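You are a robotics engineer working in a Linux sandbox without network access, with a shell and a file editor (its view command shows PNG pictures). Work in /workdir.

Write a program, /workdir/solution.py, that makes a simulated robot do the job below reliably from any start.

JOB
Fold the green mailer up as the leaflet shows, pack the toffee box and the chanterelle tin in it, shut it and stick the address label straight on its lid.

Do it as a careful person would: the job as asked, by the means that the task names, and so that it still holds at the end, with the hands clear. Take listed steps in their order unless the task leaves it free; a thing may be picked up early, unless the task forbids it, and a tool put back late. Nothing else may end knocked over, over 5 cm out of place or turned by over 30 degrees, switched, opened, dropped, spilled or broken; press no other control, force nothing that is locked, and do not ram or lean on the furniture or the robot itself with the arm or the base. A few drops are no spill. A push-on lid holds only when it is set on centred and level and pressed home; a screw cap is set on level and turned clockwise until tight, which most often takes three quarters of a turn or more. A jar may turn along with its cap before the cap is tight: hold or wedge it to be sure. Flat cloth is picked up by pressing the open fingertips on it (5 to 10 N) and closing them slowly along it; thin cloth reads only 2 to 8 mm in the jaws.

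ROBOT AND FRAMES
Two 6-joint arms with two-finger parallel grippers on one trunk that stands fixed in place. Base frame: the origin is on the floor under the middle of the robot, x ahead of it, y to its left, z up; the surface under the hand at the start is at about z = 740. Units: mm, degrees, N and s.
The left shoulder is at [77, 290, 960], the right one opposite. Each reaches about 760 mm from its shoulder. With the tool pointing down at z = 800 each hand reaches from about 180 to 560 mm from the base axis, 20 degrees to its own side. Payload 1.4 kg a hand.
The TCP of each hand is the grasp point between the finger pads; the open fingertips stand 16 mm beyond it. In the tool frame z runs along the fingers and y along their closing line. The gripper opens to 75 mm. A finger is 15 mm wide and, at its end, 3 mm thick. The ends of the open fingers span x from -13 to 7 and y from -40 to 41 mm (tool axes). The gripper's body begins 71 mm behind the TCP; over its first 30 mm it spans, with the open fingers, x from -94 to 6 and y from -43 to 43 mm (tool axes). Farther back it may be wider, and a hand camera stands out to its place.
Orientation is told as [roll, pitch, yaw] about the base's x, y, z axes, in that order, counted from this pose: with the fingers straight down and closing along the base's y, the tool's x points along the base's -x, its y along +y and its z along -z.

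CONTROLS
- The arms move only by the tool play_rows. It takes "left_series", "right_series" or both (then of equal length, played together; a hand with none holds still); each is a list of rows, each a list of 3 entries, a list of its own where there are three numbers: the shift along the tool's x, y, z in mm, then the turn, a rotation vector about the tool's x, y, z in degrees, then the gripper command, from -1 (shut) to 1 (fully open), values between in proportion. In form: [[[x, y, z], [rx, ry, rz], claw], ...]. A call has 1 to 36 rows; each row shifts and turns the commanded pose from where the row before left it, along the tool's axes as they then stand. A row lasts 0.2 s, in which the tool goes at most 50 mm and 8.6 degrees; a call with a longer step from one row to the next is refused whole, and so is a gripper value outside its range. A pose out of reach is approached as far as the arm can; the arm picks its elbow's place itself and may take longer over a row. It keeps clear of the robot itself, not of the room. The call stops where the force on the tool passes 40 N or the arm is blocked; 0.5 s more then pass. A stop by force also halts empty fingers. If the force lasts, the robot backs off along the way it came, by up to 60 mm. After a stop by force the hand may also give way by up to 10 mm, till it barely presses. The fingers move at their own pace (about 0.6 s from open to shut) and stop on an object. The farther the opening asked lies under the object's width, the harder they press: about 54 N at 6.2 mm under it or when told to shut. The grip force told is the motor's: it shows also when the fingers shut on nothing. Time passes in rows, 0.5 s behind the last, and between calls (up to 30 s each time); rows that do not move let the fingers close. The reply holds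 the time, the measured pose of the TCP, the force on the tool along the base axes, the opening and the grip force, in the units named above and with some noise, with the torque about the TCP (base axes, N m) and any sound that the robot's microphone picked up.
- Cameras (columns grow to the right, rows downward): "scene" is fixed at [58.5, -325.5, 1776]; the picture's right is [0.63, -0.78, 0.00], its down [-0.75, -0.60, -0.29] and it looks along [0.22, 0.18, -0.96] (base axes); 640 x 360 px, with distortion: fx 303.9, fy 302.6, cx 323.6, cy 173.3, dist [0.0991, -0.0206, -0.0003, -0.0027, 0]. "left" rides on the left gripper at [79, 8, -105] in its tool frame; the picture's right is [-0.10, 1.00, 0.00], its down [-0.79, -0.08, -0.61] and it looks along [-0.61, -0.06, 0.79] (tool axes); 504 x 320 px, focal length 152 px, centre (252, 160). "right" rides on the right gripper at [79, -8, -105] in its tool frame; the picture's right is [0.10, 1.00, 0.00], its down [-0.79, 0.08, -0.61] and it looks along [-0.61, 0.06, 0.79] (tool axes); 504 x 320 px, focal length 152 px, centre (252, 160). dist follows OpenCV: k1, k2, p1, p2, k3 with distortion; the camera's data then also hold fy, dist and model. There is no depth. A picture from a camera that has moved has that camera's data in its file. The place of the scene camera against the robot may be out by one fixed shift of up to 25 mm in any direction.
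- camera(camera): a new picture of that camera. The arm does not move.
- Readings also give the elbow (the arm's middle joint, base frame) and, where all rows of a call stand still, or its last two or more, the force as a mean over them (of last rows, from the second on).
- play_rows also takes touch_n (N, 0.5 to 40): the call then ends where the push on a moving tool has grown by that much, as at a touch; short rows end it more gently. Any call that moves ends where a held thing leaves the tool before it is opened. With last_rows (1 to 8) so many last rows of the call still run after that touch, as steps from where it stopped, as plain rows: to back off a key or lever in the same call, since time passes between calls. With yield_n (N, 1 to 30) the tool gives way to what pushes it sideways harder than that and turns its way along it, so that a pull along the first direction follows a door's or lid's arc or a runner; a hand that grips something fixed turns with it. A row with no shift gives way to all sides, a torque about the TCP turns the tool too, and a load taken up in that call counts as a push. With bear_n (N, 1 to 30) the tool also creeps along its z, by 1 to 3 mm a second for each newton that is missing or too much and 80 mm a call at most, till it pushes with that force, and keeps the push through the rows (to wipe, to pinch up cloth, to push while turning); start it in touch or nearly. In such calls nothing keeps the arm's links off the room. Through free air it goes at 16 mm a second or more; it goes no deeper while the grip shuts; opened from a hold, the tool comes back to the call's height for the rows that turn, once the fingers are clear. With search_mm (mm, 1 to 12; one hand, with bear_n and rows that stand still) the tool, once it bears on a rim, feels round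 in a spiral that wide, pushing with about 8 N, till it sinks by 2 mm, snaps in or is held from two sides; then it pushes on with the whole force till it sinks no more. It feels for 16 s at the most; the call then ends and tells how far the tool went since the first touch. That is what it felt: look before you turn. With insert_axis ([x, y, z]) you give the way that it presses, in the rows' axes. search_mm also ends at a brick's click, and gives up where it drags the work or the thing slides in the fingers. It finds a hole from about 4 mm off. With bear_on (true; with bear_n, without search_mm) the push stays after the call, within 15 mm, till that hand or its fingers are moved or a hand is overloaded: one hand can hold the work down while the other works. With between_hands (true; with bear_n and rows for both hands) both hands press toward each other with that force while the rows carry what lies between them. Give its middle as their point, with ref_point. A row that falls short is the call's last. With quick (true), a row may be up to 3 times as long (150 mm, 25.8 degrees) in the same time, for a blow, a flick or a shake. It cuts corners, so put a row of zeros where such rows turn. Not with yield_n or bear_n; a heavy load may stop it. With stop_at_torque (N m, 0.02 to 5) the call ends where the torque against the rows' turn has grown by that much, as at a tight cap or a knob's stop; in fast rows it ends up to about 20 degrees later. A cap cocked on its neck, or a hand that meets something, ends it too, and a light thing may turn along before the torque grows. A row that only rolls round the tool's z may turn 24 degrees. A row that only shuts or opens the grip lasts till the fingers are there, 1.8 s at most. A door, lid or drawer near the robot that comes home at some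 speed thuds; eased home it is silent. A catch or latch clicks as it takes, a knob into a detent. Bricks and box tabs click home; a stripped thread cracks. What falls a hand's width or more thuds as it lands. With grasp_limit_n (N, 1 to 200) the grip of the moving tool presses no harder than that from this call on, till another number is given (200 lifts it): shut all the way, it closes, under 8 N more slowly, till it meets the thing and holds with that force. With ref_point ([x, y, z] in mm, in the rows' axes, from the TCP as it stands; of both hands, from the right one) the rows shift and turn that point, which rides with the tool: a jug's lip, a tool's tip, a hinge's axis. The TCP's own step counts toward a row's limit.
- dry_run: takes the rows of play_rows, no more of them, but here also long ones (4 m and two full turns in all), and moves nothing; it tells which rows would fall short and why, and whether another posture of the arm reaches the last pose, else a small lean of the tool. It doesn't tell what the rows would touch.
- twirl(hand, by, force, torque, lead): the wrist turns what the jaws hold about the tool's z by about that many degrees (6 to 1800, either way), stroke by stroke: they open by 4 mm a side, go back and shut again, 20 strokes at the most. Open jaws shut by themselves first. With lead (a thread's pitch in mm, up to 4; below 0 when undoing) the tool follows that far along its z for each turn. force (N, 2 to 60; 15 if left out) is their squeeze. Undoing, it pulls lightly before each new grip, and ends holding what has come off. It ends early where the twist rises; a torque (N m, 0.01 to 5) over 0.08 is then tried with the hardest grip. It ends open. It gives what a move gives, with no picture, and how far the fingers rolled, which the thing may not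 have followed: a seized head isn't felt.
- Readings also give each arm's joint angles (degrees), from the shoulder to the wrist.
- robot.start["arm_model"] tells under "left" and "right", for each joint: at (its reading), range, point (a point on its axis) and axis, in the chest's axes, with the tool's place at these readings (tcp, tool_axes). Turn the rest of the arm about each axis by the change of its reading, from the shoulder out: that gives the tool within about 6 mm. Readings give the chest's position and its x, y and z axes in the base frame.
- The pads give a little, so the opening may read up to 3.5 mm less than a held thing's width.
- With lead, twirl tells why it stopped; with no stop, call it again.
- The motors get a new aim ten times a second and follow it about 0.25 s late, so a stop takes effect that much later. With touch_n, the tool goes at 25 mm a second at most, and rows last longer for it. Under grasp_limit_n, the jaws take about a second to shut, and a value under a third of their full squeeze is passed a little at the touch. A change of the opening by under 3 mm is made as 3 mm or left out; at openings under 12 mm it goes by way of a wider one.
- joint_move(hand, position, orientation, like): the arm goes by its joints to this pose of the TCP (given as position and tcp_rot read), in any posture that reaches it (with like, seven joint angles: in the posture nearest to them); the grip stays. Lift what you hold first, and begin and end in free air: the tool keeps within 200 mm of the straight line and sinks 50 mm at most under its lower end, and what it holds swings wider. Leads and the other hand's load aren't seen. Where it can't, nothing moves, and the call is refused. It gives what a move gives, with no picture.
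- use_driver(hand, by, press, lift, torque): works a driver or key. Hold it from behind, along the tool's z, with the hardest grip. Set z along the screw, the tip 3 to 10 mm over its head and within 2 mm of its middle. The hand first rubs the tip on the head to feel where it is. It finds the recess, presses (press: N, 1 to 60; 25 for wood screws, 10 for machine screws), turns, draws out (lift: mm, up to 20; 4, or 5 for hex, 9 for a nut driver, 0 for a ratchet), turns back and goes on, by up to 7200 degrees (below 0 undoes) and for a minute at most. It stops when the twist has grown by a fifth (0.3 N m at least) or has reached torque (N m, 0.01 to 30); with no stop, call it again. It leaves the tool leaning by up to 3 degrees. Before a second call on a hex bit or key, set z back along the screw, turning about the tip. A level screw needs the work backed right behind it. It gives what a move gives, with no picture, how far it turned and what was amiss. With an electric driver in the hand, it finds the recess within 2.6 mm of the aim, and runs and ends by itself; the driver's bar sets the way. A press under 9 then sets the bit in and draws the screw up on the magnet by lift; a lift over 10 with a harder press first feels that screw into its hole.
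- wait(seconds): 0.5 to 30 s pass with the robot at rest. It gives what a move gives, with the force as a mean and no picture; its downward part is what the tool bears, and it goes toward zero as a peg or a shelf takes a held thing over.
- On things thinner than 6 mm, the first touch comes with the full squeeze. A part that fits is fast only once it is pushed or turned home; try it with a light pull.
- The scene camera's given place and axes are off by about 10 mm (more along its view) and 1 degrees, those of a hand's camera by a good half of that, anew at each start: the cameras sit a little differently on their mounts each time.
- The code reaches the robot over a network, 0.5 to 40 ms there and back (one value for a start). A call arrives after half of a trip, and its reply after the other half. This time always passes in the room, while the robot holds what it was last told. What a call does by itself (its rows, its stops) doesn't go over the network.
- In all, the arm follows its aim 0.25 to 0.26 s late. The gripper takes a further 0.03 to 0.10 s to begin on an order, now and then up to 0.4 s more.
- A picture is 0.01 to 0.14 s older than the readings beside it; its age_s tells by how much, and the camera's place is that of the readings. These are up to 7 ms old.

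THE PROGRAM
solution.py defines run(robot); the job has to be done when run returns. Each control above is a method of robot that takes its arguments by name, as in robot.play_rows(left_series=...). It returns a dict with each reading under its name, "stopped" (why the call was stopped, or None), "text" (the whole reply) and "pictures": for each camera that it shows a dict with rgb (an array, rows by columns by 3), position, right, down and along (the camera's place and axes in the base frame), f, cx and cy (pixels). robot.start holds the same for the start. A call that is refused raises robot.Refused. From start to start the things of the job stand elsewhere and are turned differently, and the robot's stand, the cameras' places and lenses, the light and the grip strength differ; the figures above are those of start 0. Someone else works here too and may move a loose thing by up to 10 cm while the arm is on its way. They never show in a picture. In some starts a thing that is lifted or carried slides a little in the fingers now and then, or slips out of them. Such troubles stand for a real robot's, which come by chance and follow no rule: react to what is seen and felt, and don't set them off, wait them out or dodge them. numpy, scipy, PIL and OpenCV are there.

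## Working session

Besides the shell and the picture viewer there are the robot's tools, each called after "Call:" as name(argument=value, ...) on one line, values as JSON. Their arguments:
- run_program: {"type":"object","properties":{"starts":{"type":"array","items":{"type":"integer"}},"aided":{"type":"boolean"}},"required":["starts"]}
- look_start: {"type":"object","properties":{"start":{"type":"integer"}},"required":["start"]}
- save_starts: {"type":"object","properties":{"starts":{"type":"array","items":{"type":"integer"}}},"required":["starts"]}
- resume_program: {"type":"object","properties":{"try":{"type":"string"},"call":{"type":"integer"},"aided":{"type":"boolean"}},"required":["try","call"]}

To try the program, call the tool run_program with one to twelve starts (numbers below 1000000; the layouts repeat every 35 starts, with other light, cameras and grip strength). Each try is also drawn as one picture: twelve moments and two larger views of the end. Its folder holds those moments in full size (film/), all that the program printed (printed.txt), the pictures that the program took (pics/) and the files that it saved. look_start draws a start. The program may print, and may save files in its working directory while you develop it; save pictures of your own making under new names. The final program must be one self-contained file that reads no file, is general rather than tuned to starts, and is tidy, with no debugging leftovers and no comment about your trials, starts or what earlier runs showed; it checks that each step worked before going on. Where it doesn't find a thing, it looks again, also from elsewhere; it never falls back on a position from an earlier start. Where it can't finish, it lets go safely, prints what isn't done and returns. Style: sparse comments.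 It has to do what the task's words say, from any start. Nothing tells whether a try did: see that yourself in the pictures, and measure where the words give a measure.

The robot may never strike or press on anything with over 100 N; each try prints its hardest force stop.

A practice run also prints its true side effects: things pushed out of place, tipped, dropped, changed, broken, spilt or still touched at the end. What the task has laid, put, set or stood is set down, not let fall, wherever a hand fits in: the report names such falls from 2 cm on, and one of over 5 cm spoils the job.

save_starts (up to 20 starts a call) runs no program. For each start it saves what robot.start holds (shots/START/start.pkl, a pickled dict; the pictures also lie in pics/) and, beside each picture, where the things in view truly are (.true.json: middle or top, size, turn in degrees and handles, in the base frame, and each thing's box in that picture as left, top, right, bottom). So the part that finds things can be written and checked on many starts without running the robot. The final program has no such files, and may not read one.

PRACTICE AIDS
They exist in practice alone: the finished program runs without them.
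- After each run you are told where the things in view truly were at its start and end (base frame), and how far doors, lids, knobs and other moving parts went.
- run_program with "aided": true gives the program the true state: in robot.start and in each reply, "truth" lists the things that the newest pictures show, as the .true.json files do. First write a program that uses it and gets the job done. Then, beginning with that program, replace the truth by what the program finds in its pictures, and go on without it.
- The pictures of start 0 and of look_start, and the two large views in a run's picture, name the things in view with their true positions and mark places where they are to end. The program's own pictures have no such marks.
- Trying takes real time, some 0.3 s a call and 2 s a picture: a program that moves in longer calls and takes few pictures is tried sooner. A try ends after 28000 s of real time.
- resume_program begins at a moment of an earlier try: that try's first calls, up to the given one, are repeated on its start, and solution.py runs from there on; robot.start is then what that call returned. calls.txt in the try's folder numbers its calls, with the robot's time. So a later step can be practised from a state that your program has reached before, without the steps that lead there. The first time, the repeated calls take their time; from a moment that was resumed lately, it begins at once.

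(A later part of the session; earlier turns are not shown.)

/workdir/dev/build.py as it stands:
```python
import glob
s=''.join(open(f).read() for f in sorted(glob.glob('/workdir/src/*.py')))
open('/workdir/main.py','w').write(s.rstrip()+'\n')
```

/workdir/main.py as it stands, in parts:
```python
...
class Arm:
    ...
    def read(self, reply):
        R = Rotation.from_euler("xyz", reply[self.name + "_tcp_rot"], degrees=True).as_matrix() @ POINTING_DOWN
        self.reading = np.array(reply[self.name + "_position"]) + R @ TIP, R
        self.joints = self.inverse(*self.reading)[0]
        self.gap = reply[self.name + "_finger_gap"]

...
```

```bash
cd /workdir; cp /tmp/main_113.py solution.py; for f in runs/114*/log.txt; do echo $f; grep -v "^ \[.*label True\|off \[" $f | cut -c1-130 | uniq; done
```

```text
runs/114_start106/log.txt
   feeder [265.0, -371.0, 777.0] -107.0 label [-26.   0.   0.] 0.0 [814.0, 816.0] 0.0
   feeder [271.0, -377.0, 777.0] -102.0 label [-26.   1.   0.] 0.0 [814.0, 816.0] 74.9
   feeder [271.0, -377.0, 777.0] -102.0 label [-26.   1.   0.] 0.0 [814.0, 816.0] 0.0
   feeder [277.0, -381.0, 777.0] -96.0 label [-26.  -1.   0.] 0.0 [814.0, 816.0] 0.0
   feeder [285.0, -386.0, 777.0] -90.0 label [-26.   0.   0.] 0.0 [814.0, 816.0] 74.9
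   feeder [288.0, -384.0, 777.0] -93.0 label [-26.   1.   0.] 0.0 [814.0, 816.0] 74.9
   feeder [288.0, -384.0, 777.0] -93.0 label [-26.   1.   0.] 0.0 [814.0, 816.0] 0.0
   feeder [295.0, -387.0, 777.0] -88.0 label [-26.  -0.   0.] 0.0 [814.0, 816.0] 0.0
   feeder [295.0, -387.0, 777.0] -88.0 label [-26.  -0.   0.] 0.0 [814.0, 816.0] 74.5
  whiteness 0.21
taken feeder [295.0, -387.0, 777.0] -88.0 label [-18.  -1. 107.] 0.0 [866.0, 978.0] 0.4
end feeder [295.0, -387.0, 777.0] -88.0 label [-18.  -1. 107.] 0.0 [866.0, 978.0] 0.4
runs/114_start140/log.txt
   feeder [292.0, -429.0, 777.0] -113.0 label [-26.   1.   0.] 0.0 [814.0, 816.0] 0.0
   feeder [295.0, -432.0, 777.0] -110.0 label [-27.  -0.   0.] 0.0 [814.0, 816.0] 74.6
   feeder [295.0, -432.0, 777.0] -110.0 label [-27.  -0.   0.] 0.0 [814.0, 816.0] 0.0
   feeder [297.0, -435.0, 777.0] -107.0 label [-26.   0.   0.] 0.0 [814.0, 816.0] 74.9
   feeder [297.0, -435.0, 777.0] -107.0 label [-26.   0.   0.] 0.0 [814.0, 816.0] 0.0
   feeder [300.0, -438.0, 777.0] -105.0 label [-27.   0.   0.] 0.0 [814.0, 816.0] 74.9
  whiteness 0.22
taken feeder [300.0, -438.0, 777.0] -105.0 label [-20.   2.  99.] 1.0 [858.0, 970.0] 0.2
end feeder [300.0, -438.0, 777.0] -105.0 label [-20.   2.  99.] 1.0 [858.0, 970.0] 0.2
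runs/114_start161/log.txt
   feeder [260.0, -237.0, 777.0] -96.0 label [-26.   0.   0.] 0.0 [814.0, 816.0] 0.0
   feeder [268.0, -242.0, 777.0] -90.0 label [-26.   0.   0.] 0.0 [814.0, 816.0] 0.0
   feeder [275.0, -239.0, 777.0] -95.0 label [-26.   1.   0.] 0.0 [814.0, 816.0] 75.1
   feeder [275.0, -239.0, 777.0] -95.0 label [-26.   1.   0.] 0.0 [814.0, 816.0] 0.0
   feeder [282.0, -244.0, 777.0] -89.0 label [-26.   0.   0.] 0.0 [814.0, 816.0] 74.7
   feeder [282.0, -244.0, 777.0] -89.0 label [-26.   0.   0.] 0.0 [814.0, 816.0] 75.1
   feeder [288.0, -240.0, 777.0] -94.0 label [-25.   0.   0.] 0.0 [814.0, 816.0] 75.1
   feeder [288.0, -240.0, 777.0] -94.0 label [-25.   0.   0.] 0.0 [814.0, 816.0] 74.7
   feeder [295.0, -245.0, 777.0] -88.0 label [-25.  -0.   0.] 0.0 [814.0, 816.0] 0.0
   feeder [299.0, -242.0, 777.0] -91.0 label [-26.  -0.   0.] 0.0 [814.0, 816.0] 74.4
  whiteness 0.18
taken feeder [299.0, -242.0, 777.0] -91.0 label [-17.  -3.  93.] 0.0 [852.0, 963.0] 0.0
end feeder [299.0, -242.0, 777.0] -91.0 label [-17.  -3.  93.] 0.0 [852.0, 963.0] 0.0
runs/114_start246/log.txt
   feeder [265.0, -371.0, 777.0] -107.0 label [-26.   0.   0.] 0.0 [814.0, 816.0] 0.0
   feeder [272.0, -377.0, 777.0] -101.0 label [-25.   0.   0.] 0.0 [814.0, 816.0] 0.0
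   feeder [280.0, -382.0, 777.0] -95.0 label [-26.  -0.   0.] 0.0 [814.0, 816.0] 0.0
   feeder [286.0, -386.0, 777.0] -90.0 label [-26.   0.   0.] 0.0 [814.0, 816.0] 75.0
   feeder [286.0, -386.0, 777.0] -90.0 label [-26.   0.   0.] 0.0 [814.0, 816.0] 0.0
   feeder [291.0, -383.0, 777.0] -94.0 label [-26.   0.   0.] 0.0 [814.0, 816.0] 0.0
   feeder [297.0, -386.0, 777.0] -89.0 label [-26.  -1.   0.] 0.0 [814.0, 816.0] 74.7
  whiteness 0.19
taken feeder [297.0, -386.0, 777.0] -89.0 label [-16.  -1.  98.] 0.0 [857.0, 969.0] 0.3
end feeder [297.0, -386.0, 777.0] -89.0 label [-16.  -1.  98.] 0.0 [857.0, 969.0] 0.3
```

```bash
cd /workdir && python3 dev/build.py && cp main.py solution.py && cp main.py /tmp/main_115.py && python3 -c "import ast;ast.parse(open('solution.py').read())" && wc solution.py && diff /tmp/main_113.py solution.py
```

```text
  2120  11881 101590 solution.py
993c993,994
<     return Stroke(LEFT, [pose((30, 30, 180), 5, 12, 90, 60, finger=-1)], [at(-30)], [at(angle) for angle in np.linspace(-15, 120, 10)],
---
>     return Stroke(LEFT, [pose((30, 30, 180), 5, 12, 90, 60, finger=-1)], [at(-30)],
>                   [at(angle) for angle in np.linspace(-15, 120, 10)],
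1060,1064c1061,1066
<     """In the label's frame: pushes on the feeder's front, beside the tab."""
<     def at(x, z, push=0):
<         return pose((FEEDER_FRONT + x, -53 * corner, z), -18, 0, 90 * corner, force=(push, 0, 0))
<     return Stroke(RIGHT, [at(15, 70)], [at(-8, 15), at(-14, -11), at(-8, -11)], [at(x, -11, 6) for x in range(-5, 50, 5)],
<                   [at(-5, -11), at(0, 10), at(20, 70)], step=8)
---
>     """In the label's frame: pushes on the feeder's front beside the tab, and gives way to the tab as it swings round."""
>     def at(x, z, out=0, push=0):
>         return pose((FEEDER_FRONT + x, -(53 + out) * corner, z), -18, 0, 90 * corner, force=(push, 0, 0))
>     return Stroke(RIGHT, [at(15, 70)], [at(-8, 15), at(-14, -11), at(-8, -11)],
>                   [at(x, -11, np.clip(0.4 * x, 0, 10), 6) for x in range(-5, 50, 5)],
>                   [at(2, -11, 20), at(4, 10, 20), at(20, 70, 10)], step=8)
1073c1075
<     touch = (LABEL_PLACE + X * LABEL_LENGTH / 2 - R @ (97 * Z)) * (1, -1, 1)
---
>     touch = (LABEL_PLACE + X * (LABEL_LENGTH / 2 - 3) - R @ (97 * Z)) * (1, -1, 1)
1230c1232,1233
<                         + len(path) + 0.3 * points[..., 1].max() * (not goods) + np.maximum(150 - self.inland(path), 0).mean() / 2)
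---
>                         + len(path) + 0.3 * points[..., 1].max() * (not goods)
>                         + np.maximum(150 - self.inland(path), 0).mean() / 2)
1547a1551
>     laying = None  # the stroke by which the label has been brought to the lid
1963c1967,1968
<         expect(min(self.folds["left wing"], self.folds["right wing"]) > 70 and self.folds["tuck"] > 50, "a flap did not stay folded")
---
>         wings = min(self.folds["left wing"], self.folds["right wing"])
>         expect(wings > 70 and self.folds["tuck"] > 50, "a flap did not stay folded")
2046a2052,2058
>     def lead_label(self, stroke, poses):
>         """A label that clings to a finger cannot be left behind, so after a stop the hand goes on with the next pose."""
>         arm, holder = self.arms[RIGHT], self.arms[LEFT]
>         if not self.hands.go(arm, poses, stroke.step):
>             self.hands.go(holder, [holder.goal], 3)
>             self.hands.go(arm, poses[np.argmin(norm([p.p - arm.now.p for p in poses[:-1]])) + 1:], stroke.step)
> 
2061,2062c2073
<         if not self.hands.go(arm, self.label.put(stroke.enter + stroke.work), stroke.step):  # the tab may cling to a finger
<             self.hands.go_both({arm: self.label.put(stroke.leave[:1]), self.arms[LEFT]: [self.arms[LEFT].goal]}, 3)
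---
>         self.lead_label(stroke, self.label.put(stroke.enter + stroke.work))
2068a2080,2084
>     def labelled(self):
>         self.stand_by(RIGHT)
>         self.locate()
>         return View(self.hands, self.arms[RIGHT]).whiteness(self.mailer.sub(LABEL_PLACE)) > 0.5
> 
2070,2071c2086,2094
<         lay = lay_label(self.take_label())
<         expect(self.hands.travel({self.arms[RIGHT]: self.mailer.put(lay.hover)}), "the label could not be carried over")
---
>         arm = self.arms[RIGHT]
>         if self.laying:
>             if self.labelled():
>                 return
>             self.hands.grip(arm, 0)  # the label may have stayed on a finger
>             self.hands.go(arm, [shifted(arm.goal, 40 * Z)])
>             self.hold(BOX_HOLD)
>         lay = self.laying or lay_label(self.take_label())
>         expect(self.hands.travel({arm: self.mailer.put(lay.hover)}), "the label could not be carried over")
2074,2076c2097,2101
<         del self.loads[RIGHT]
<         self.play(lay, lay.work)
<         self.play(lay, lay.leave)
---
>         self.laying = lay
>         self.loads.pop(RIGHT, None)
>         for poses in lay.work, lay.leave:
>             self.lead_label(lay, self.mailer.put(poses))
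>         expect(self.labelled(), "the label is not on the lid")
2079,2081d2103
<         self.stand_by(RIGHT)
<         self.locate()
<         expect(View(self.hands, self.arms[RIGHT]).whiteness(self.mailer.sub(LABEL_PLACE)) > 0.5, "the label is not on the lid")
```

Call:
run_program(starts=[265,267,268,270,271,272,273,274,275,276,278,279])

```text
start 265: the program ran to its end; ended at 783 s after 374 calls; force stops 0; side effects: none; picture: runs/115_start265/film.png
truly, at the start (base frame, mm): green mailer middle [407.0, -102.0, 741.0], turned 0.0 degrees; toffee box middle [441.0, 236.0, 749.0], turned -38.0 degrees; green mailer inside top [407.0, -98.0, 743.0], turned 0.0 degrees; chanterelle tin middle [316.0, 350.0, 749.0], turned 84.0 degrees; address label middle [399.0, -331.0, 815.0], turned -88.0 degrees; green mailer left lid wing middle [303.0, 72.0, 741.0], turned to 0.0 degrees (shut 90.0, open 0.0); green mailer tuck flap middle [408.0, 152.0, 741.0], turned to -0.0 degrees (shut 90.0, open 0.0); green mailer lid middle [408.0, 71.0, 741.0], turned to -0.0 degrees (shut 90.0, open 0.0); green mailer left back ear middle [293.0, -16.0, 741.0], turned to 0.0 degrees (shut 90.0, open 0.0); green mailer left front ear middle [292.0, -187.0, 741.0], turned to -0.0 degrees (shut 90.0, open 0.0); green mailer back wall middle [408.0, -15.0, 741.0], turned to -0.0 degrees (shut 90.0, open 0.0); green mailer left outer wall middle [283.0, -101.0, 741.0], turned to -0.0 degrees (shut 90.0, open 0.0); green mailer left wall top middle [249.0, -101.0, 741.0], turned to -0.0 degrees (shut 90.0, open 0.0); green mailer left inner wall middle [216.0, -101.0, 741.0], turned to -0.0 degrees (shut 90.0, open 0.0); green mailer front wall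 middle [407.0, -189.0, 741.0], turned to 0.0 degrees (shut 90.0, open 0.0); green mailer right lid wing middle [512.0, 71.0, 741.0], turned to 0.0 degrees (shut 90.0, open 0.0)
truly, at the end (base frame, mm): address label middle [411.0, -31.0, 803.0], turned -86.0 degrees; green mailer left wall top middle [404.0, 76.0, 802.0], turned to 90.7 degrees (shut 90.0, open 0.0); green mailer right wall top middle [416.0, -104.0, 803.0], turned to 90.2 degrees (shut 90.0, open 0.0); label feeder middle [424.0, -330.0, 777.0], turned -89.0 degrees; green mailer left outer wall middle [404.0, 80.0, 772.0], turned to 89.5 degrees (shut 90.0, open 0.0); green mailer right outer wall middle [416.0, -107.0, 772.0], turned to 89.5 degrees (shut 90.0, open 0.0); green mailer left inner wall middle [404.0, 73.0, 772.0], turned to 88.6 degrees (shut 90.0, open 0.0); green mailer right inner wall middle [415.0, -100.0, 772.0], turned to 89.1 degrees (shut 90.0, open 0.0); green mailer lid middle [410.0, -14.0, 800.0], turned to 91.5 degrees (shut 90.0, open 0.0); green mailer front wall middle [353.0, -17.0, 772.0], turned to 89.5 degrees (shut 90.0, open 0.0)
truly, parts that move: green mailer left lid wing turns from 90 (shut) to 0 (open) degrees: 0 at the start, 0 to 172 on the way, 103.1 at the end; green mailer tuck flap turns from 90 (shut) to 0 (open) degrees: -0 at the start, -0 to 117.4 on the way, 88.1 at the end; green mailer lid turns from 90 (shut) to 0 (open) degrees: -0 at the start, -69.4 to 91.5 on the way, 91.5 at the end; green mailer left back ear turns from 90 (shut) to 0 (open) degrees: 0 at the start, -75.4 to 137.7 on the way, 89.5 at the end; green mailer left front ear turns from 90 (shut) to 0 (open) degrees: -0 at the start, -13.6 to 138.3 on the way, 89.5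 at the end; green mailer back wall turns from 90 (shut) to 0 (open) degrees: -0 at the start, -0 to 160.1 on the way, 90.9 at the end; green mailer left outer wall turns from 90 (shut) to 0 (open) degrees: -0 at the start, -0 to 90.4 on the way, 89.5 at the end; green mailer left wall top turns from 90 (shut) to 0 (open) degrees: -0 at the start, -0 to 93.7 on the way, 90.7 at the end
Setback: the toffee box slipped out.
Done.

start 267: the program ran to its end; ended at 782 s after 361 calls; force stops 0; side effects: none; picture: runs/115_start267/film.png
truly, at the start (base frame, mm): green mailer middle [460.0, -41.0, 742.0], turned -87.0 degrees; toffee box middle [387.0, 278.0, 749.0], turned 112.0 degrees; green mailer inside top [464.0, -41.0, 743.0], turned -87.0 degrees; chanterelle tin middle [277.0, 209.0, 749.0], turned 48.0 degrees; address label middle [337.0, -423.0, 815.0], turned -93.0 degrees; green mailer right front ear middle [381.0, -160.0, 742.0], turned to -0.0 degrees (shut 90.0, open 0.0); green mailer left front ear middle [368.0, 69.0, 742.0], turned to -0.0 degrees (shut 90.0, open 0.0); green mailer front wall middle [374.0, -46.0, 742.0], turned to 0.0 degrees (shut 90.0, open 0.0); green mailer right outer wall middle [467.0, -165.0, 742.0], turned to -0.0 degrees (shut 90.0, open 0.0); green mailer right wall top middle [468.0, -199.0, 742.0], turned to 0.0 degrees (shut 90.0, open 0.0); green mailer left wall top middle [452.0, 117.0, 742.0], turned to -0.0 degrees (shut 90.0, open 0.0); green mailer left outer wall middle [454.0, 83.0, 742.0], turned to 0.0 degrees (shut 90.0, open 0.0); green mailer left inner wall middle [450.0, 150.0, 742.0], turned to -0.0 degrees (shut 90.0, open 0.0); green mailer right inner wall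 middle [470.0, -232.0, 742.0], turned to 0.0 degrees (shut 90.0, open 0.0); label feeder middle [363.0, -424.0, 777.0], turned -93.0 degrees; green mailer right back ear middle [552.0, -151.0, 742.0], turned to -0.0 degrees (shut 90.0, open 0.0)
truly, at the end (base frame, mm): address label middle [396.0, -100.0, 803.0], turned -77.0 degrees; green mailer left wall top middle [375.0, 5.0, 803.0], turned to 90.1 degrees (shut 90.0, open 0.0); green mailer left outer wall middle [374.0, 8.0, 772.0], turned to 89.5 degrees (shut 90.0, open 0.0); green mailer right wall top middle [417.0, -170.0, 802.0], turned to 90.5 degrees (shut 90.0, open 0.0); label feeder middle [363.0, -425.0, 777.0], turned -93.0 degrees; green mailer left inner wall middle [375.0, 1.0, 773.0], turned to 89.2 degrees (shut 90.0, open 0.0); green mailer right outer wall middle [418.0, -173.0, 772.0], turned to 89.5 degrees (shut 90.0, open 0.0); green mailer right inner wall middle [416.0, -167.0, 772.0], turned to 88.8 degrees (shut 90.0, open 0.0); green mailer front wall middle [341.0, -96.0, 772.0], turned to 89.5 degrees (shut 90.0, open 0.0); green mailer lid middle [396.0, -82.0, 800.0], turned to 91.5 degrees (shut 90.0, open 0.0)
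truly, parts that move: green mailer right front ear turns from 90 (shut) to 0 (open) degrees: -0 at the start, -20.3 to 137.4 on the way, 89.5 at the end; green mailer left front ear turns from 90 (shut) to 0 (open) degrees: -0 at the start, -20.3 to 135.2 on the way, 89.5 at the end; green mailer front wall turns from 90 (shut) to 0 (open) degrees: 0 at the start, 0 to 143.7 on the way, 89.5 at the end; green mailer right outer wall turns from 90 (shut) to 0 (open) degrees: -0 at the start, -0.1 to 90.4 on the way, 89.5 at the end; green mailer right wall top turns from 90 (shut) to 0 (open) degrees: 0 at the start, 0 to 91.1 on the way, 90.5 at the end; green mailer left wall top turns from 90 (shut) to 0 (open) degrees: -0 at the start, -0.3 to 92.8 on the way, 90.1 at the end; green mailer left outer wall turns from 90 (shut) to 0 (open) degrees: 0 at the start, -0.8 to 90.4 on the way, 89.5 at the end; green mailer left inner wall turns from 90 (shut) to 0 (open) degrees: -0 at the start, -0.2 to 110 on the way, 89.2 at the end
Done.

start 268: the program ran to its end; ended at 798 s after 370 calls; force stops 1, the hardest at 44 N; side effects: none; picture: runs/115_start268/film.png
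truly, at the start (base frame, mm): green mailer middle [393.0, -118.0, 741.0], turned -104.0 degrees; toffee box middle [485.0, 296.0, 749.0], turned -80.0 degrees; green mailer inside top [397.0, -119.0, 743.0], turned -104.0 degrees; chanterelle tin middle [368.0, 184.0, 749.0], turned 90.0 degrees; address label middle [516.0, -381.0, 815.0], turned -119.0 degrees; green mailer left front ear middle [337.0, 14.0, 741.0], turned to -0.0 degrees (shut 90.0, open 0.0); green mailer right outer wall middle [364.0, -239.0, 741.0], turned to -0.0 degrees (shut 90.0, open 0.0); green mailer right front ear middle [283.0, -210.0, 741.0], turned to -0.0 degrees (shut 90.0, open 0.0); green mailer right wall top middle [356.0, -272.0, 741.0], turned to 0.0 degrees (shut 90.0, open 0.0); green mailer left inner wall middle [438.0, 68.0, 741.0], turned to 0.0 degrees (shut 90.0, open 0.0); green mailer left wall top middle [430.0, 35.0, 741.0], turned to 0.0 degrees (shut 90.0, open 0.0); green mailer right inner wall middle [349.0, -304.0, 741.0], turned to 0.0 degrees (shut 90.0, open 0.0); green mailer front wall middle [309.0, -98.0, 741.0], turned to 0.0 degrees (shut 90.0, open 0.0); green mailer left outer wall middle [422.0, 2.0, 741.0], turned to -0.0 degrees (shut 90.0, open 0.0); green mailer right back ear middle [450.0, -250.0, 741.0], turned to 0.0 degrees (shut 90.0, open 0.0); green mailer back wall middle [478.0, -138.0, 741.0], turned to -0.0 degrees (shut 90.0, open 0.0)
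truly, at the end (base frame, mm): address label middle [366.0, -112.0, 802.0], turned -90.0 degrees; green mailer right wall top middle [378.0, -185.0, 803.0], turned to 89.9 degrees (shut 90.0, open 0.0); green mailer left wall top middle [376.0, -4.0, 803.0], turned to 90.0 degrees (shut 90.0, open 0.0); green mailer right outer wall middle [378.0, -188.0, 772.0], turned to 89.5 degrees (shut 90.0, open 0.0); green mailer right inner wall middle [378.0, -181.0, 773.0], turned to 89.4 degrees (shut 90.0, open 0.0); green mailer left outer wall middle [376.0, -1.0, 772.0], turned to 89.5 degrees (shut 90.0, open 0.0); green mailer left inner wall middle [376.0, -8.0, 773.0], turned to 89.3 degrees (shut 90.0, open 0.0); green mailer lid middle [378.0, -95.0, 800.0], turned to 91.4 degrees (shut 90.0, open 0.0); green mailer front wall middle [320.0, -95.0, 772.0], turned to 89.4 degrees (shut 90.0, open 0.0); label feeder middle [538.0, -394.0, 777.0], turned -119.0 degrees; flower wreath middle [460.0, -623.0, 818.0], turned -90.0 degrees
truly, parts that move: green mailer left front ear turns from 90 (shut) to 0 (open) degrees: -0 at the start, -17 to 136.2 on the way, 89.5 at the end; green mailer right outer wall turns from 90 (shut) to 0 (open) degrees: -0 at the start, -0.1 to 90.4 on the way, 89.5 at the end; green mailer right front ear turns from 90 (shut) to 0 (open) degrees: -0 at the start, -17 to 133.8 on the way, 89.5 at the end; green mailer right wall top turns from 90 (shut) to 0 (open) degrees: 0 at the start, 0 to 90.4 on the way, 89.9 at the end; green mailer left inner wall turns from 90 (shut) to 0 (open) degrees: 0 at the start, -0.2 to 109.6 on the way, 89.3 at the end; green mailer left wall top turns from 90 (shut) to 0 (open) degrees: 0 at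 the start, -0.2 to 92.7 on the way, 90 at the end; green mailer right inner wall turns from 90 (shut) to 0 (open) degrees: 0 at the start, 0 to 102.7 on the way, 89.4 at the end; green mailer front wall turns from 90 (shut) to 0 (open) degrees: 0 at the start, 0 to 142.6 on the way, 89.4 at the end
Done.

start 270: the program ran to its end; ended at 822 s after 382 calls; force stops 0; side effects: none; picture: runs/115_start270/film.png
truly, at the start (base frame, mm): green mailer middle [322.0, 131.0, 741.0], turned -158.0 degrees; toffee box middle [463.0, 336.0, 749.0], turned -64.0 degrees; green mailer inside top [324.0, 128.0, 743.0], turned -158.0 degrees; chanterelle tin middle [288.0, 382.0, 749.0], turned -25.0 degrees; address label middle [314.0, -314.0, 815.0], turned -106.0 degrees; green mailer right back ear middle [248.0, 9.0, 741.0], turned to 0.0 degrees (shut 90.0, open 0.0); green mailer right lid wing middle [290.0, -68.0, 741.0], turned to 0.0 degrees (shut 90.0, open 0.0); green mailer left front ear middle [397.0, 254.0, 741.0], turned to -0.0 degrees (shut 90.0, open 0.0); green mailer back wall middle [355.0, 51.0, 741.0], turned to -0.0 degrees (shut 90.0, open 0.0); green mailer lid middle [387.0, -28.0, 741.0], turned to -0.0 degrees (shut 90.0, open 0.0); green mailer front wall middle [290.0, 212.0, 741.0], turned to 0.0 degrees (shut 90.0, open 0.0); green mailer right outer wall middle [207.0, 85.0, 741.0], turned to -0.0 degrees (shut 90.0, open 0.0); green mailer right wall top middle [176.0, 72.0, 741.0], turned to -0.0 degrees (shut 90.0, open 0.0); green mailer right inner wall middle [145.0, 60.0, 741.0], turned to -0.0 degrees (shut 90.0, open 0.0); green mailer tuck flap middle [417.0, -104.0, 741.0], turned to -0.0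 degrees (shut 90.0, open 0.0); green mailer left outer wall middle [437.0, 178.0, 741.0], turned to -0.0 degrees (shut 90.0, open 0.0)
truly, at the end (base frame, mm): address label middle [401.0, -38.0, 803.0], turned -86.0 degrees; label feeder middle [339.0, -321.0, 777.0], turned -106.0 degrees; green mailer left wall top middle [395.0, 67.0, 803.0], turned to 89.1 degrees (shut 90.0, open 0.0); green mailer right wall top middle [405.0, -113.0, 803.0], turned to 90.3 degrees (shut 90.0, open 0.0); green mailer left outer wall middle [394.0, 70.0, 772.0], turned to 89.5 degrees (shut 90.0, open 0.0); green mailer left inner wall middle [395.0, 63.0, 773.0], turned to 90.2 degrees (shut 90.0, open 0.0); green mailer right outer wall middle [406.0, -116.0, 772.0], turned to 89.5 degrees (shut 90.0, open 0.0); green mailer right inner wall middle [405.0, -109.0, 772.0], turned to 89.0 degrees (shut 90.0, open 0.0); green mailer lid middle [401.0, -23.0, 800.0], turned to 91.5 degrees (shut 90.0, open 0.0); green mailer front wall middle [343.0, -26.0, 772.0], turned to 89.5 degrees (shut 90.0, open 0.0); flower wreath middle [360.0, -637.0, 818.0], turned -90.0 degrees
truly, parts that move: green mailer right back ear turns from 90 (shut) to 0 (open) degrees: 0 at the start, -77.3 to 142 on the way, 89.5 at the end; green mailer right lid wing turns from 90 (shut) to 0 (open) degrees: 0 at the start, -1.3 to 172 on the way, 99.1 at the end; green mailer left front ear turns from 90 (shut) to 0 (open) degrees: -0 at the start, -20.8 to 136.2 on the way, 89.5 at the end; green mailer back wall turns from 90 (shut) to 0 (open) degrees: -0 at the start, -0.1 to 160.7 on the way, 90.9 at the end; green mailer lid turns from 90 (shut) to 0 (open) degrees: -0 at the start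, -69.7 to 91.5 on the way, 91.5 at the end; green mailer front wall turns from 90 (shut) to 0 (open) degrees: 0 at the start, 0 to 143.9 on the way, 89.5 at the end; green mailer right outer wall turns from 90 (shut) to 0 (open) degrees: -0 at the start, -0.1 to 90.4 on the way, 89.5 at the end; green mailer right wall top turns from 90 (shut) to 0 (open) degrees: -0 at the start, -0 to 91.2 on the way, 90.3 at the end
Done.

start 271: the program ran to its end; ended at 791 s after 375 calls; force stops 1, the hardest at 63 N; side effects: none; picture: runs/115_start271/film.png
truly, at the start (base frame, mm): green mailer middle [401.0, 37.0, 741.0], turned -155.0 degrees; toffee box middle [376.0, 330.0, 749.0], turned -50.0 degrees; green mailer inside top [402.0, 34.0, 743.0], turned -155.0 degrees; chanterelle tin middle [258.0, 207.0, 749.0], turned 10.0 degrees; address label middle [405.0, -388.0, 815.0], turned -52.0 degrees; green mailer right wall top middle [258.0, -30.0, 741.0], turned to 0.0 degrees (shut 90.0, open 0.0); green mailer right inner wall middle [228.0, -44.0, 741.0], turned to 0.0 degrees (shut 90.0, open 0.0); green mailer right outer wall middle [288.0, -15.0, 741.0], turned to -0.0 degrees (shut 90.0, open 0.0); green mailer right back ear middle [333.0, -89.0, 741.0], turned to 0.0 degrees (shut 90.0, open 0.0); green mailer right front ear middle [260.0, 66.0, 741.0], turned to -0.0 degrees (shut 90.0, open 0.0); green mailer right lid wing middle [380.0, -164.0, 741.0], turned to 0.0 degrees (shut 90.0, open 0.0); green mailer back wall middle [438.0, -42.0, 741.0], turned to -0.0 degrees (shut 90.0, open 0.0); green mailer front wall middle [364.0, 116.0, 741.0], turned to 0.0 degrees (shut 90.0, open 0.0); green mailer lid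 middle [474.0, -119.0, 741.0], turned to -0.0 degrees (shut 90.0, open 0.0); green mailer left front ear middle [469.0, 164.0, 741.0], turned to -0.0 degrees (shut 90.0, open 0.0); green mailer tuck flap middle [509.0, -193.0, 741.0], turned to -0.0 degrees (shut 90.0, open 0.0)
truly, at the end (base frame, mm): address label middle [408.0, -101.0, 802.0], turned -77.0 degrees; green mailer left wall top middle [370.0, 11.0, 803.0], turned to 89.1 degrees (shut 90.0, open 0.0); green mailer right wall top middle [416.0, -163.0, 802.0], turned to 91.6 degrees (shut 90.0, open 0.0); green mailer left outer wall middle [370.0, 14.0, 772.0], turned to 89.5 degrees (shut 90.0, open 0.0); label feeder middle [439.0, -375.0, 777.0], turned -62.0 degrees; green mailer left inner wall middle [371.0, 7.0, 773.0], turned to 90.2 degrees (shut 90.0, open 0.0); green mailer right outer wall middle [417.0, -167.0, 772.0], turned to 89.6 degrees (shut 90.0, open 0.0); green mailer right inner wall middle [415.0, -160.0, 772.0], turned to 87.8 degrees (shut 90.0, open 0.0); green mailer front wall middle [339.0, -91.0, 772.0], turned to 89.5 degrees (shut 90.0, open 0.0); green mailer lid middle [394.0, -76.0, 800.0], turned to 91.5 degrees (shut 90.0, open 0.0)
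truly, parts that move: green mailer right wall top turns from 90 (shut) to 0 (open) degrees: 0 at the start, -0.2 to 92.4 on the way, 91.6 at the end; green mailer right inner wall turns from 90 (shut) to 0 (open) degrees: 0 at the start, 0 to 106.8 on the way, 87.8 at the end; green mailer right outer wall turns from 90 (shut) to 0 (open) degrees: -0 at the start, -0.1 to 90.4 on the way, 89.6 at the end; green mailer right back ear turns from 90 (shut) to 0 (open) degrees: 0 at the start, -74.2 to 144.4 on the way, 89.5 at the end; green mailer right front ear turns from 90 (shut) to 0 (open) degrees: -0 at the start, -18.2 to 134.3 on the way, 89.5 at the end; green mailer right lid wing turns from 90 (shut) to 0 (open) degrees: 0 at the start, -0.9 to 172 on the way, 99.1 at the end; green mailer back wall turns from 90 (shut) to 0 (open) degrees: -0 at the start, -0 to 159.8 on the way, 90.9 at the end; green mailer front wall turns from 90 (shut) to 0 (open) degrees: 0 at the start, 0 to 142.9 on the way, 89.5 at the end
Done.

start 272: the program ran to its end; ended at 758 s after 349 calls; force stops 0; side effects: none; picture: runs/115_start272/film.png
truly, at the start (base frame, mm): green mailer middle [511.0, 55.0, 741.0], turned 41.0 degrees; toffee box middle [280.0, 425.0, 749.0], turned -58.0 degrees; green mailer inside top [508.0, 58.0, 743.0], turned 41.0 degrees; chanterelle tin middle [380.0, 470.0, 749.0], turned 103.0 degrees; address label middle [398.0, -362.0, 815.0], turned -126.0 degrees; green mailer tuck flap middle [343.0, 246.0, 741.0], turned to -0.0 degrees (shut 90.0, open 0.0); green mailer lid middle [397.0, 184.0, 741.0], turned to -0.0 degrees (shut 90.0, open 0.0); green mailer left inner wall middle [367.0, -71.0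, 741.0], turned to 0.0 degrees (shut 90.0, open 0.0); green mailer left wall top middle [392.0, -49.0, 741.0], turned to 0.0 degrees (shut 90.0, open 0.0); green mailer left back ear middle [368.0, 43.0, 741.0], turned to 0.0 degrees (shut 90.0, open 0.0); green mailer left lid wing middle [318.0, 116.0, 741.0], turned to 0.0 degrees (shut 90.0, open 0.0); green mailer left outer wall middle [418.0, -27.0, 741.0], turned to -0.0 degrees (shut 90.0, open 0.0); green mailer right lid wing middle [475.0, 254.0, 741.0], turned to 0.0 degrees (shut 90.0, open 0.0); green mailer back wall middle [453.0, 120.0, 741.0], turned to -0.0 degrees (shut 90.0, open 0.0); green mailer left front ear middle [481.0, -85.0, 741.0], turned to -0.0 degrees (shut 90.0, open 0.0); green mailer right back ear middle [541.0, 195.0, 741.0], turned to 0.0 degrees (shut 90.0, open 0.0)
truly, at the end (base frame, mm): address label middle [385.0, -32.0, 803.0], turned -87.0 degrees; green mailer left wall top middle [383.0, 77.0, 803.0], turned to 90.0 degrees (shut 90.0, open 0.0); green mailer right wall top middle [393.0, -103.0, 803.0], turned to 90.4 degrees (shut 90.0, open 0.0); green mailer left outer wall middle [383.0, 81.0, 772.0], turned to 89.5 degrees (shut 90.0, open 0.0); green mailer left inner wall middle [383.0, 73.0, 773.0], turned to 89.3 degrees (shut 90.0, open 0.0); green mailer right outer wall middle [393.0, -106.0, 772.0], turned to 89.5 degrees (shut 90.0, open 0.0); green mailer left lid wing middle [385.0, 64.0, 778.0], turned to 103.0 degrees (shut 90.0, open 0.0); label feeder middle [419.0, -377.0, 777.0], turned -126.0 degrees; green mailer lid middle [389.0, -13.0, 800.0], turned to 91.5 degrees (shut 90.0, open 0.0); green mailer front wall middle [331.0, -16.0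, 772.0], turned to 89.5 degrees (shut 90.0, open 0.0); flower wreath middle [410.0, -523.0, 818.0], turned -90.0 degrees; flower wreath middle [410.0, -637.0, 818.0], turned -90.0 degrees
truly, parts that move: green mailer tuck flap turns from 90 (shut) to 0 (open) degrees: -0 at the start, -0 to 115.4 on the way, 88.1 at the end; green mailer lid turns from 90 (shut) to 0 (open) degrees: -0 at the start, -67.4 to 91.5 on the way, 91.5 at the end; green mailer left inner wall turns from 90 (shut) to 0 (open) degrees: 0 at the start, 0 to 104.9 on the way, 89.3 at the end; green mailer left wall top turns from 90 (shut) to 0 (open) degrees: 0 at the start, 0 to 92.3 on the way, 90 at the end; green mailer left back ear turns from 90 (shut) to 0 (open) degrees: 0 at the start, -76.2 to 142.5 on the way, 89.5 at the end; green mailer left lid wing turns from 90 (shut) to 0 (open) degrees: 0 at the start, 0 to 172 on the way, 103 at the end; green mailer left outer wall turns from 90 (shut) to 0 (open) degrees: -0 at the start, -0 to 90.4 on the way, 89.5 at the end; green mailer right lid wing turns from 90 (shut) to 0 (open) degrees: 0 at the start, -0.9 to 172 on the way, 99.5 at the end
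Done.

start 273: the program ran to its end; ended at 853 s after 447 calls; force stops 1, the hardest at 41 N; side effects: none; picture: runs/115_start273/film.png
truly, at the start (base frame, mm): green mailer middle [390.0, -7.0, 741.0], turned -85.0 degrees; toffee box middle [438.0, 402.0, 749.0], turned 180.0 degrees; green mailer inside top [394.0, -7.0, 743.0], turned -85.0 degrees; chanterelle tin middle [559.0, 314.0, 749.0], turned 11.0 degrees; address label middle [548.0, -293.0, 815.0], turned -81.0 degrees; flower wreath middle [460.0, -523.0, 818.0], turned -90.0 degrees; green mailer left front ear middle [295.0, 100.0, 741.0], turned to -0.0 degrees (shut 90.0, open 0.0); green mailer left inner wall middle [374.0, 183.0, 741.0], turned to 0.0 degrees (shut 90.0, open 0.0); green mailer left wall top middle [377.0, 150.0, 741.0], turned to 0.0 degrees (shut 90.0, open 0.0); green mailer left outer wall middle [380.0, 117.0, 741.0], turned to -0.0 degrees (shut 90.0, open 0.0); flower wreath middle [460.0, -637.0, 818.0], turned -90.0 degrees; peg dancer middle [370.0, -660.0, 766.0], turned -97.0 degrees; green mailer front wall middle [304.0, -14.0, 741.0], turned to 0.0 degrees (shut 90.0, open 0.0); green mailer left back ear middle [466.0, 115.0, 741.0], turned to 0.0 degrees (shut 90.0, open 0.0); green mailer right inner wall middle [406.0, -198.0, 741.0], turned to 0.0 degrees (shut 90.0, open 0.0); peg dancer middle [360.0, -730.0, 766.0], turned -96.0 degrees
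truly, at the end (base frame, mm): address label middle [359.0, -59.0, 803.0], turned -88.0 degrees; green mailer left wall top middle [361.0, 45.0, 803.0], turned to 89.2 degrees (shut 90.0, open 0.0); green mailer right wall top middle [362.0, -135.0, 803.0], turned to 90.3 degrees (shut 90.0, open 0.0); green mailer left outer wall middle [361.0, 48.0, 772.0], turned to 89.5 degrees (shut 90.0, open 0.0); green mailer right outer wall middle [362.0, -139.0, 772.0], turned to 89.5 degrees (shut 90.0, open 0.0); green mailer left inner wall middle [361.0, 41.0, 773.0], turned to 90.1 degrees (shut 90.0, open 0.0); green mailer right inner wall middle [362.0, -132.0, 772.0], turned to 89.0 degrees (shut 90.0, open 0.0); green mailer lid middle [362.0, -45.0, 800.0], turned to 91.4 degrees (shut 90.0, open 0.0); green mailer front wall middle [305.0, -46.0, 772.0], turned to 89.4 degrees (shut 90.0, open 0.0); label feeder middle [573.0, -289.0, 777.0], turned -81.0 degrees; flower wreath middle [460.0, -523.0, 818.0], turned -90.0 degrees
truly, parts that move: green mailer left front ear turns from 90 (shut) to 0 (open) degrees: -0 at the start, -17.2 to 138 on the way, 89.5 at the end; green mailer left inner wall turns from 90 (shut) to 0 (open) degrees: 0 at the start, 0 to 109.8 on the way, 90.1 at the end; green mailer left wall top turns from 90 (shut) to 0 (open) degrees: 0 at the start, -0.1 to 92.8 on the way, 89.2 at the end; green mailer left outer wall turns from 90 (shut) to 0 (open) degrees: -0 at the start, -0 to 90.4 on the way, 89.5 at the end; green mailer front wall turns from 90 (shut) to 0 (open) degrees: 0 at the start, 0 to 142.6 on the way, 89.4 at the end; green mailer left back ear turns from 90 (shut) to 0 (open) degrees: 0 at the start, -77.3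 to 141.4 on the way, 89.5 at the end; green mailer right inner wall turns from 90 (shut) to 0 (open) degrees: 0 at the start, 0 to 106.8 on the way, 89 at the end; green mailer right front ear turns from 90 (shut) to 0 (open) degrees: -0 at the start, -17.2 to 136.2 on the way, 89.5 at the end
Setback: the label is not on the lid.
Setback: the left hand did not get to its place.
Setback: the left hand did not get to its place.
Setback: the left hand did not get to its place.
Setback: the left hand did not get to its place.
Setback: the left hand did not get to its place.
Not done: rub the label down.

start 274: the program ran to its end; ended at 832 s after 393 calls; force stops 0; side effects: none; picture: runs/115_start274/film.png
truly, at the start (base frame, mm): green mailer middle [415.0, 198.0, 741.0], turned -130.0 degrees; toffee box middle [543.0, 460.0, 749.0], turned -8.0 degrees; green mailer inside top [418.0, 195.0, 743.0], turned -130.0 degrees; chanterelle tin middle [374.0, 446.0, 749.0], turned -122.0 degrees; address label middle [376.0, -217.0, 815.0], turned -92.0 degrees; green mailer right inner wall middle [292.0, 52.0, 741.0], turned to 0.0 degrees (shut 90.0, open 0.0); green mailer right wall top middle [313.0, 77.0, 741.0], turned to 0.0 degrees (shut 90.0, open 0.0); green mailer right outer wall middle [335.0, 103.0, 741.0], turned to -0.0 degrees (shut 90.0, open 0.0); green mailer right back ear middle [406.0, 55.0, 741.0], turned to 0.0 degrees (shut 90.0, open 0.0); green mailer front wall middle [348.0, 254.0, 741.0], turned to 0.0 degrees (shut 90.0, open 0.0); green mailer right front ear middle [275.0, 165.0, 741.0], turned to -0.0 degrees (shut 90.0, open 0.0); green mailer left front ear middle [423.0, 341.0, 741.0], turned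 to -0.0 degrees (shut 90.0, open 0.0); green mailer right lid wing middle [480.0, 6.0, 741.0], turned to 0.0 degrees (shut 90.0, open 0.0); label feeder middle [402.0, -218.0, 777.0], turned -92.0 degrees; green mailer left outer wall middle [495.0, 293.0, 741.0], turned to -0.0 degrees (shut 90.0, open 0.0); green mailer back wall middle [481.0, 142.0, 741.0], turned to -0.0 degrees (shut 90.0, open 0.0)
truly, at the end (base frame, mm): address label middle [377.0, -49.0, 803.0], turned -88.0 degrees; green mailer left wall top middle [376.0, 56.0, 803.0], turned to 88.5 degrees (shut 90.0, open 0.0); label feeder middle [402.0, -217.0, 777.0], turned -92.0 degrees; green mailer right wall top middle [385.0, -124.0, 803.0], turned to 90.1 degrees (shut 90.0, open 0.0); green mailer left outer wall middle [376.0, 60.0, 772.0], turned to 89.5 degrees (shut 90.0, open 0.0); green mailer left inner wall middle [376.0, 53.0, 773.0], turned to 90.8 degrees (shut 90.0, open 0.0); green mailer right outer wall middle [385.0, -127.0, 772.0], turned to 89.5 degrees (shut 90.0, open 0.0); green mailer right inner wall middle [385.0, -120.0, 773.0], turned to 89.3 degrees (shut 90.0, open 0.0); flower wreath middle [410.0, -423.0, 818.0], turned -90.0 degrees; green mailer lid middle [381.0, -34.0, 800.0], turned to 91.5 degrees (shut 90.0, open 0.0); green mailer front wall middle [324.0, -36.0, 772.0], turned to 89.5 degrees (shut 90.0, open 0.0)
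truly, parts that move: green mailer right inner wall turns from 90 (shut) to 0 (open) degrees: 0 at the start, 0 to 110.3 on the way, 89.3 at the end; green mailer right wall top turns from 90 (shut) to 0 (open) degrees: 0 at the start, -0.2 to 90.8 on the way, 90.1 at the end; green mailer right outer wall turns from 90 (shut) to 0 (open) degrees: -0 at the start, -0.3 to 90.4 on the way, 89.5 at the end; green mailer right back ear turns from 90 (shut) to 0 (open) degrees: 0 at the start, -73.4 to 137.7 on the way, 89.5 at the end; green mailer front wall turns from 90 (shut) to 0 (open) degrees: 0 at the start, 0 to 142 on the way, 89.5 at the end; green mailer right front ear turns from 90 (shut) to 0 (open) degrees: -0 at the start, -14.8 to 136.7 on the way, 89.5 at the end; green mailer left front ear turns from 90 (shut) to 0 (open) degrees: -0 at the start, -14.8 to 135.4 on the way, 89.5 at the end; green mailer right lid wing turns from 90 (shut) to 0 (open) degrees: 0 at the start, -0.8 to 172 on the way, 99.6 at the end
Done.

start 275: the program ran to its end; ended at 785 s after 373 calls; force stops 0; side effects: none; picture: runs/115_start275/film.png
truly, at the start (base frame, mm): green mailer middle [368.0, -82.0, 741.0], turned -97.0 degrees; toffee box middle [546.0, 130.0, 749.0], turned 142.0 degrees; green mailer inside top [372.0, -83.0, 743.0], turned -97.0 degrees; chanterelle tin middle [299.0, 189.0, 749.0], turned 34.0 degrees; address label middle [309.0, -405.0, 815.0], turned -121.0 degrees; green mailer left front ear middle [296.0, 42.0, 741.0], turned to -0.0 degrees (shut 90.0, open 0.0); green mailer left outer wall middle [382.0, 41.0, 741.0], turned to -0.0 degrees (shut 90.0, open 0.0); green mailer left wall top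 middle [386.0, 74.0, 741.0], turned to 0.0 degrees (shut 90.0, open 0.0); green mailer left inner wall middle [390.0, 108.0, 741.0], turned to 0.0 degrees (shut 90.0, open 0.0); green mailer front wall middle [282.0, -72.0, 741.0], turned to 0.0 degrees (shut 90.0, open 0.0); green mailer right front ear middle [270.0, -187.0, 741.0], turned to -0.0 degrees (shut 90.0, open 0.0); green mailer right outer wall middle [354.0, -206.0, 741.0], turned to -0.0 degrees (shut 90.0, open 0.0); green mailer left back ear middle [466.0, 22.0, 741.0], turned to 0.0 degrees (shut 90.0, open 0.0); green mailer right wall top middle [350.0, -239.0, 741.0], turned to 0.0 degrees (shut 90.0, open 0.0); green mailer right inner wall middle [346.0, -272.0, 741.0], turned to 0.0 degrees (shut 90.0, open 0.0); green mailer back wall middle [454.0, -92.0, 741.0], turned to -0.0 degrees (shut 90.0, open 0.0)
truly, at the end (base frame, mm): address label middle [394.0, -36.0, 803.0], turned -85.0 degrees; green mailer left wall top middle [390.0, 68.0, 802.0], turned to 90.6 degrees (shut 90.0, open 0.0); green mailer right wall top middle [403.0, -112.0, 803.0], turned to 90.4 degrees (shut 90.0, open 0.0); green mailer left outer wall middle [390.0, 71.0, 772.0], turned to 89.5 degrees (shut 90.0, open 0.0); green mailer right outer wall middle [404.0, -115.0, 772.0], turned to 89.5 degrees (shut 90.0, open 0.0); green mailer left inner wall middle [391.0, 64.0, 772.0], turned to 88.8 degrees (shut 90.0, open 0.0); green mailer right inner wall middle [403.0, -108.0, 772.0], turned to 88.9 degrees (shut 90.0, open 0.0); label feeder middle [331.0, -418.0, 777.0], turned -121.0 degrees; green mailer lid middle [397.0, -22.0, 800.0], turned to 91.4 degrees (shut 90.0, open 0.0); green mailer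 front wall middle [340.0, -26.0, 772.0], turned to 89.4 degrees (shut 90.0, open 0.0)
truly, parts that move: green mailer left front ear turns from 90 (shut) to 0 (open) degrees: -0 at the start, -12.2 to 138.2 on the way, 89.5 at the end; green mailer left outer wall turns from 90 (shut) to 0 (open) degrees: -0 at the start, -0 to 90.4 on the way, 89.5 at the end; green mailer left wall top turns from 90 (shut) to 0 (open) degrees: 0 at the start, 0 to 97.6 on the way, 90.6 at the end; green mailer left inner wall turns from 90 (shut) to 0 (open) degrees: 0 at the start, 0 to 103.2 on the way, 88.8 at the end; green mailer front wall turns from 90 (shut) to 0 (open) degrees: 0 at the start, 0 to 140.8 on the way, 89.4 at the end; green mailer right front ear turns from 90 (shut) to 0 (open) degrees: -0 at the start, -12.2 to 135.3 on the way, 89.5 at the end; green mailer right outer wall turns from 90 (shut) to 0 (open) degrees: -0 at the start, -0 to 90.4 on the way, 89.5 at the end; green mailer left back ear turns from 90 (shut) to 0 (open) degrees: 0 at the start, -75.5 to 138.5 on the way, 89.5 at the end
Done.

start 276: the program ran to its end; ended at 770 s after 358 calls; force stops 0; side effects: none; picture: runs/115_start276/film.png
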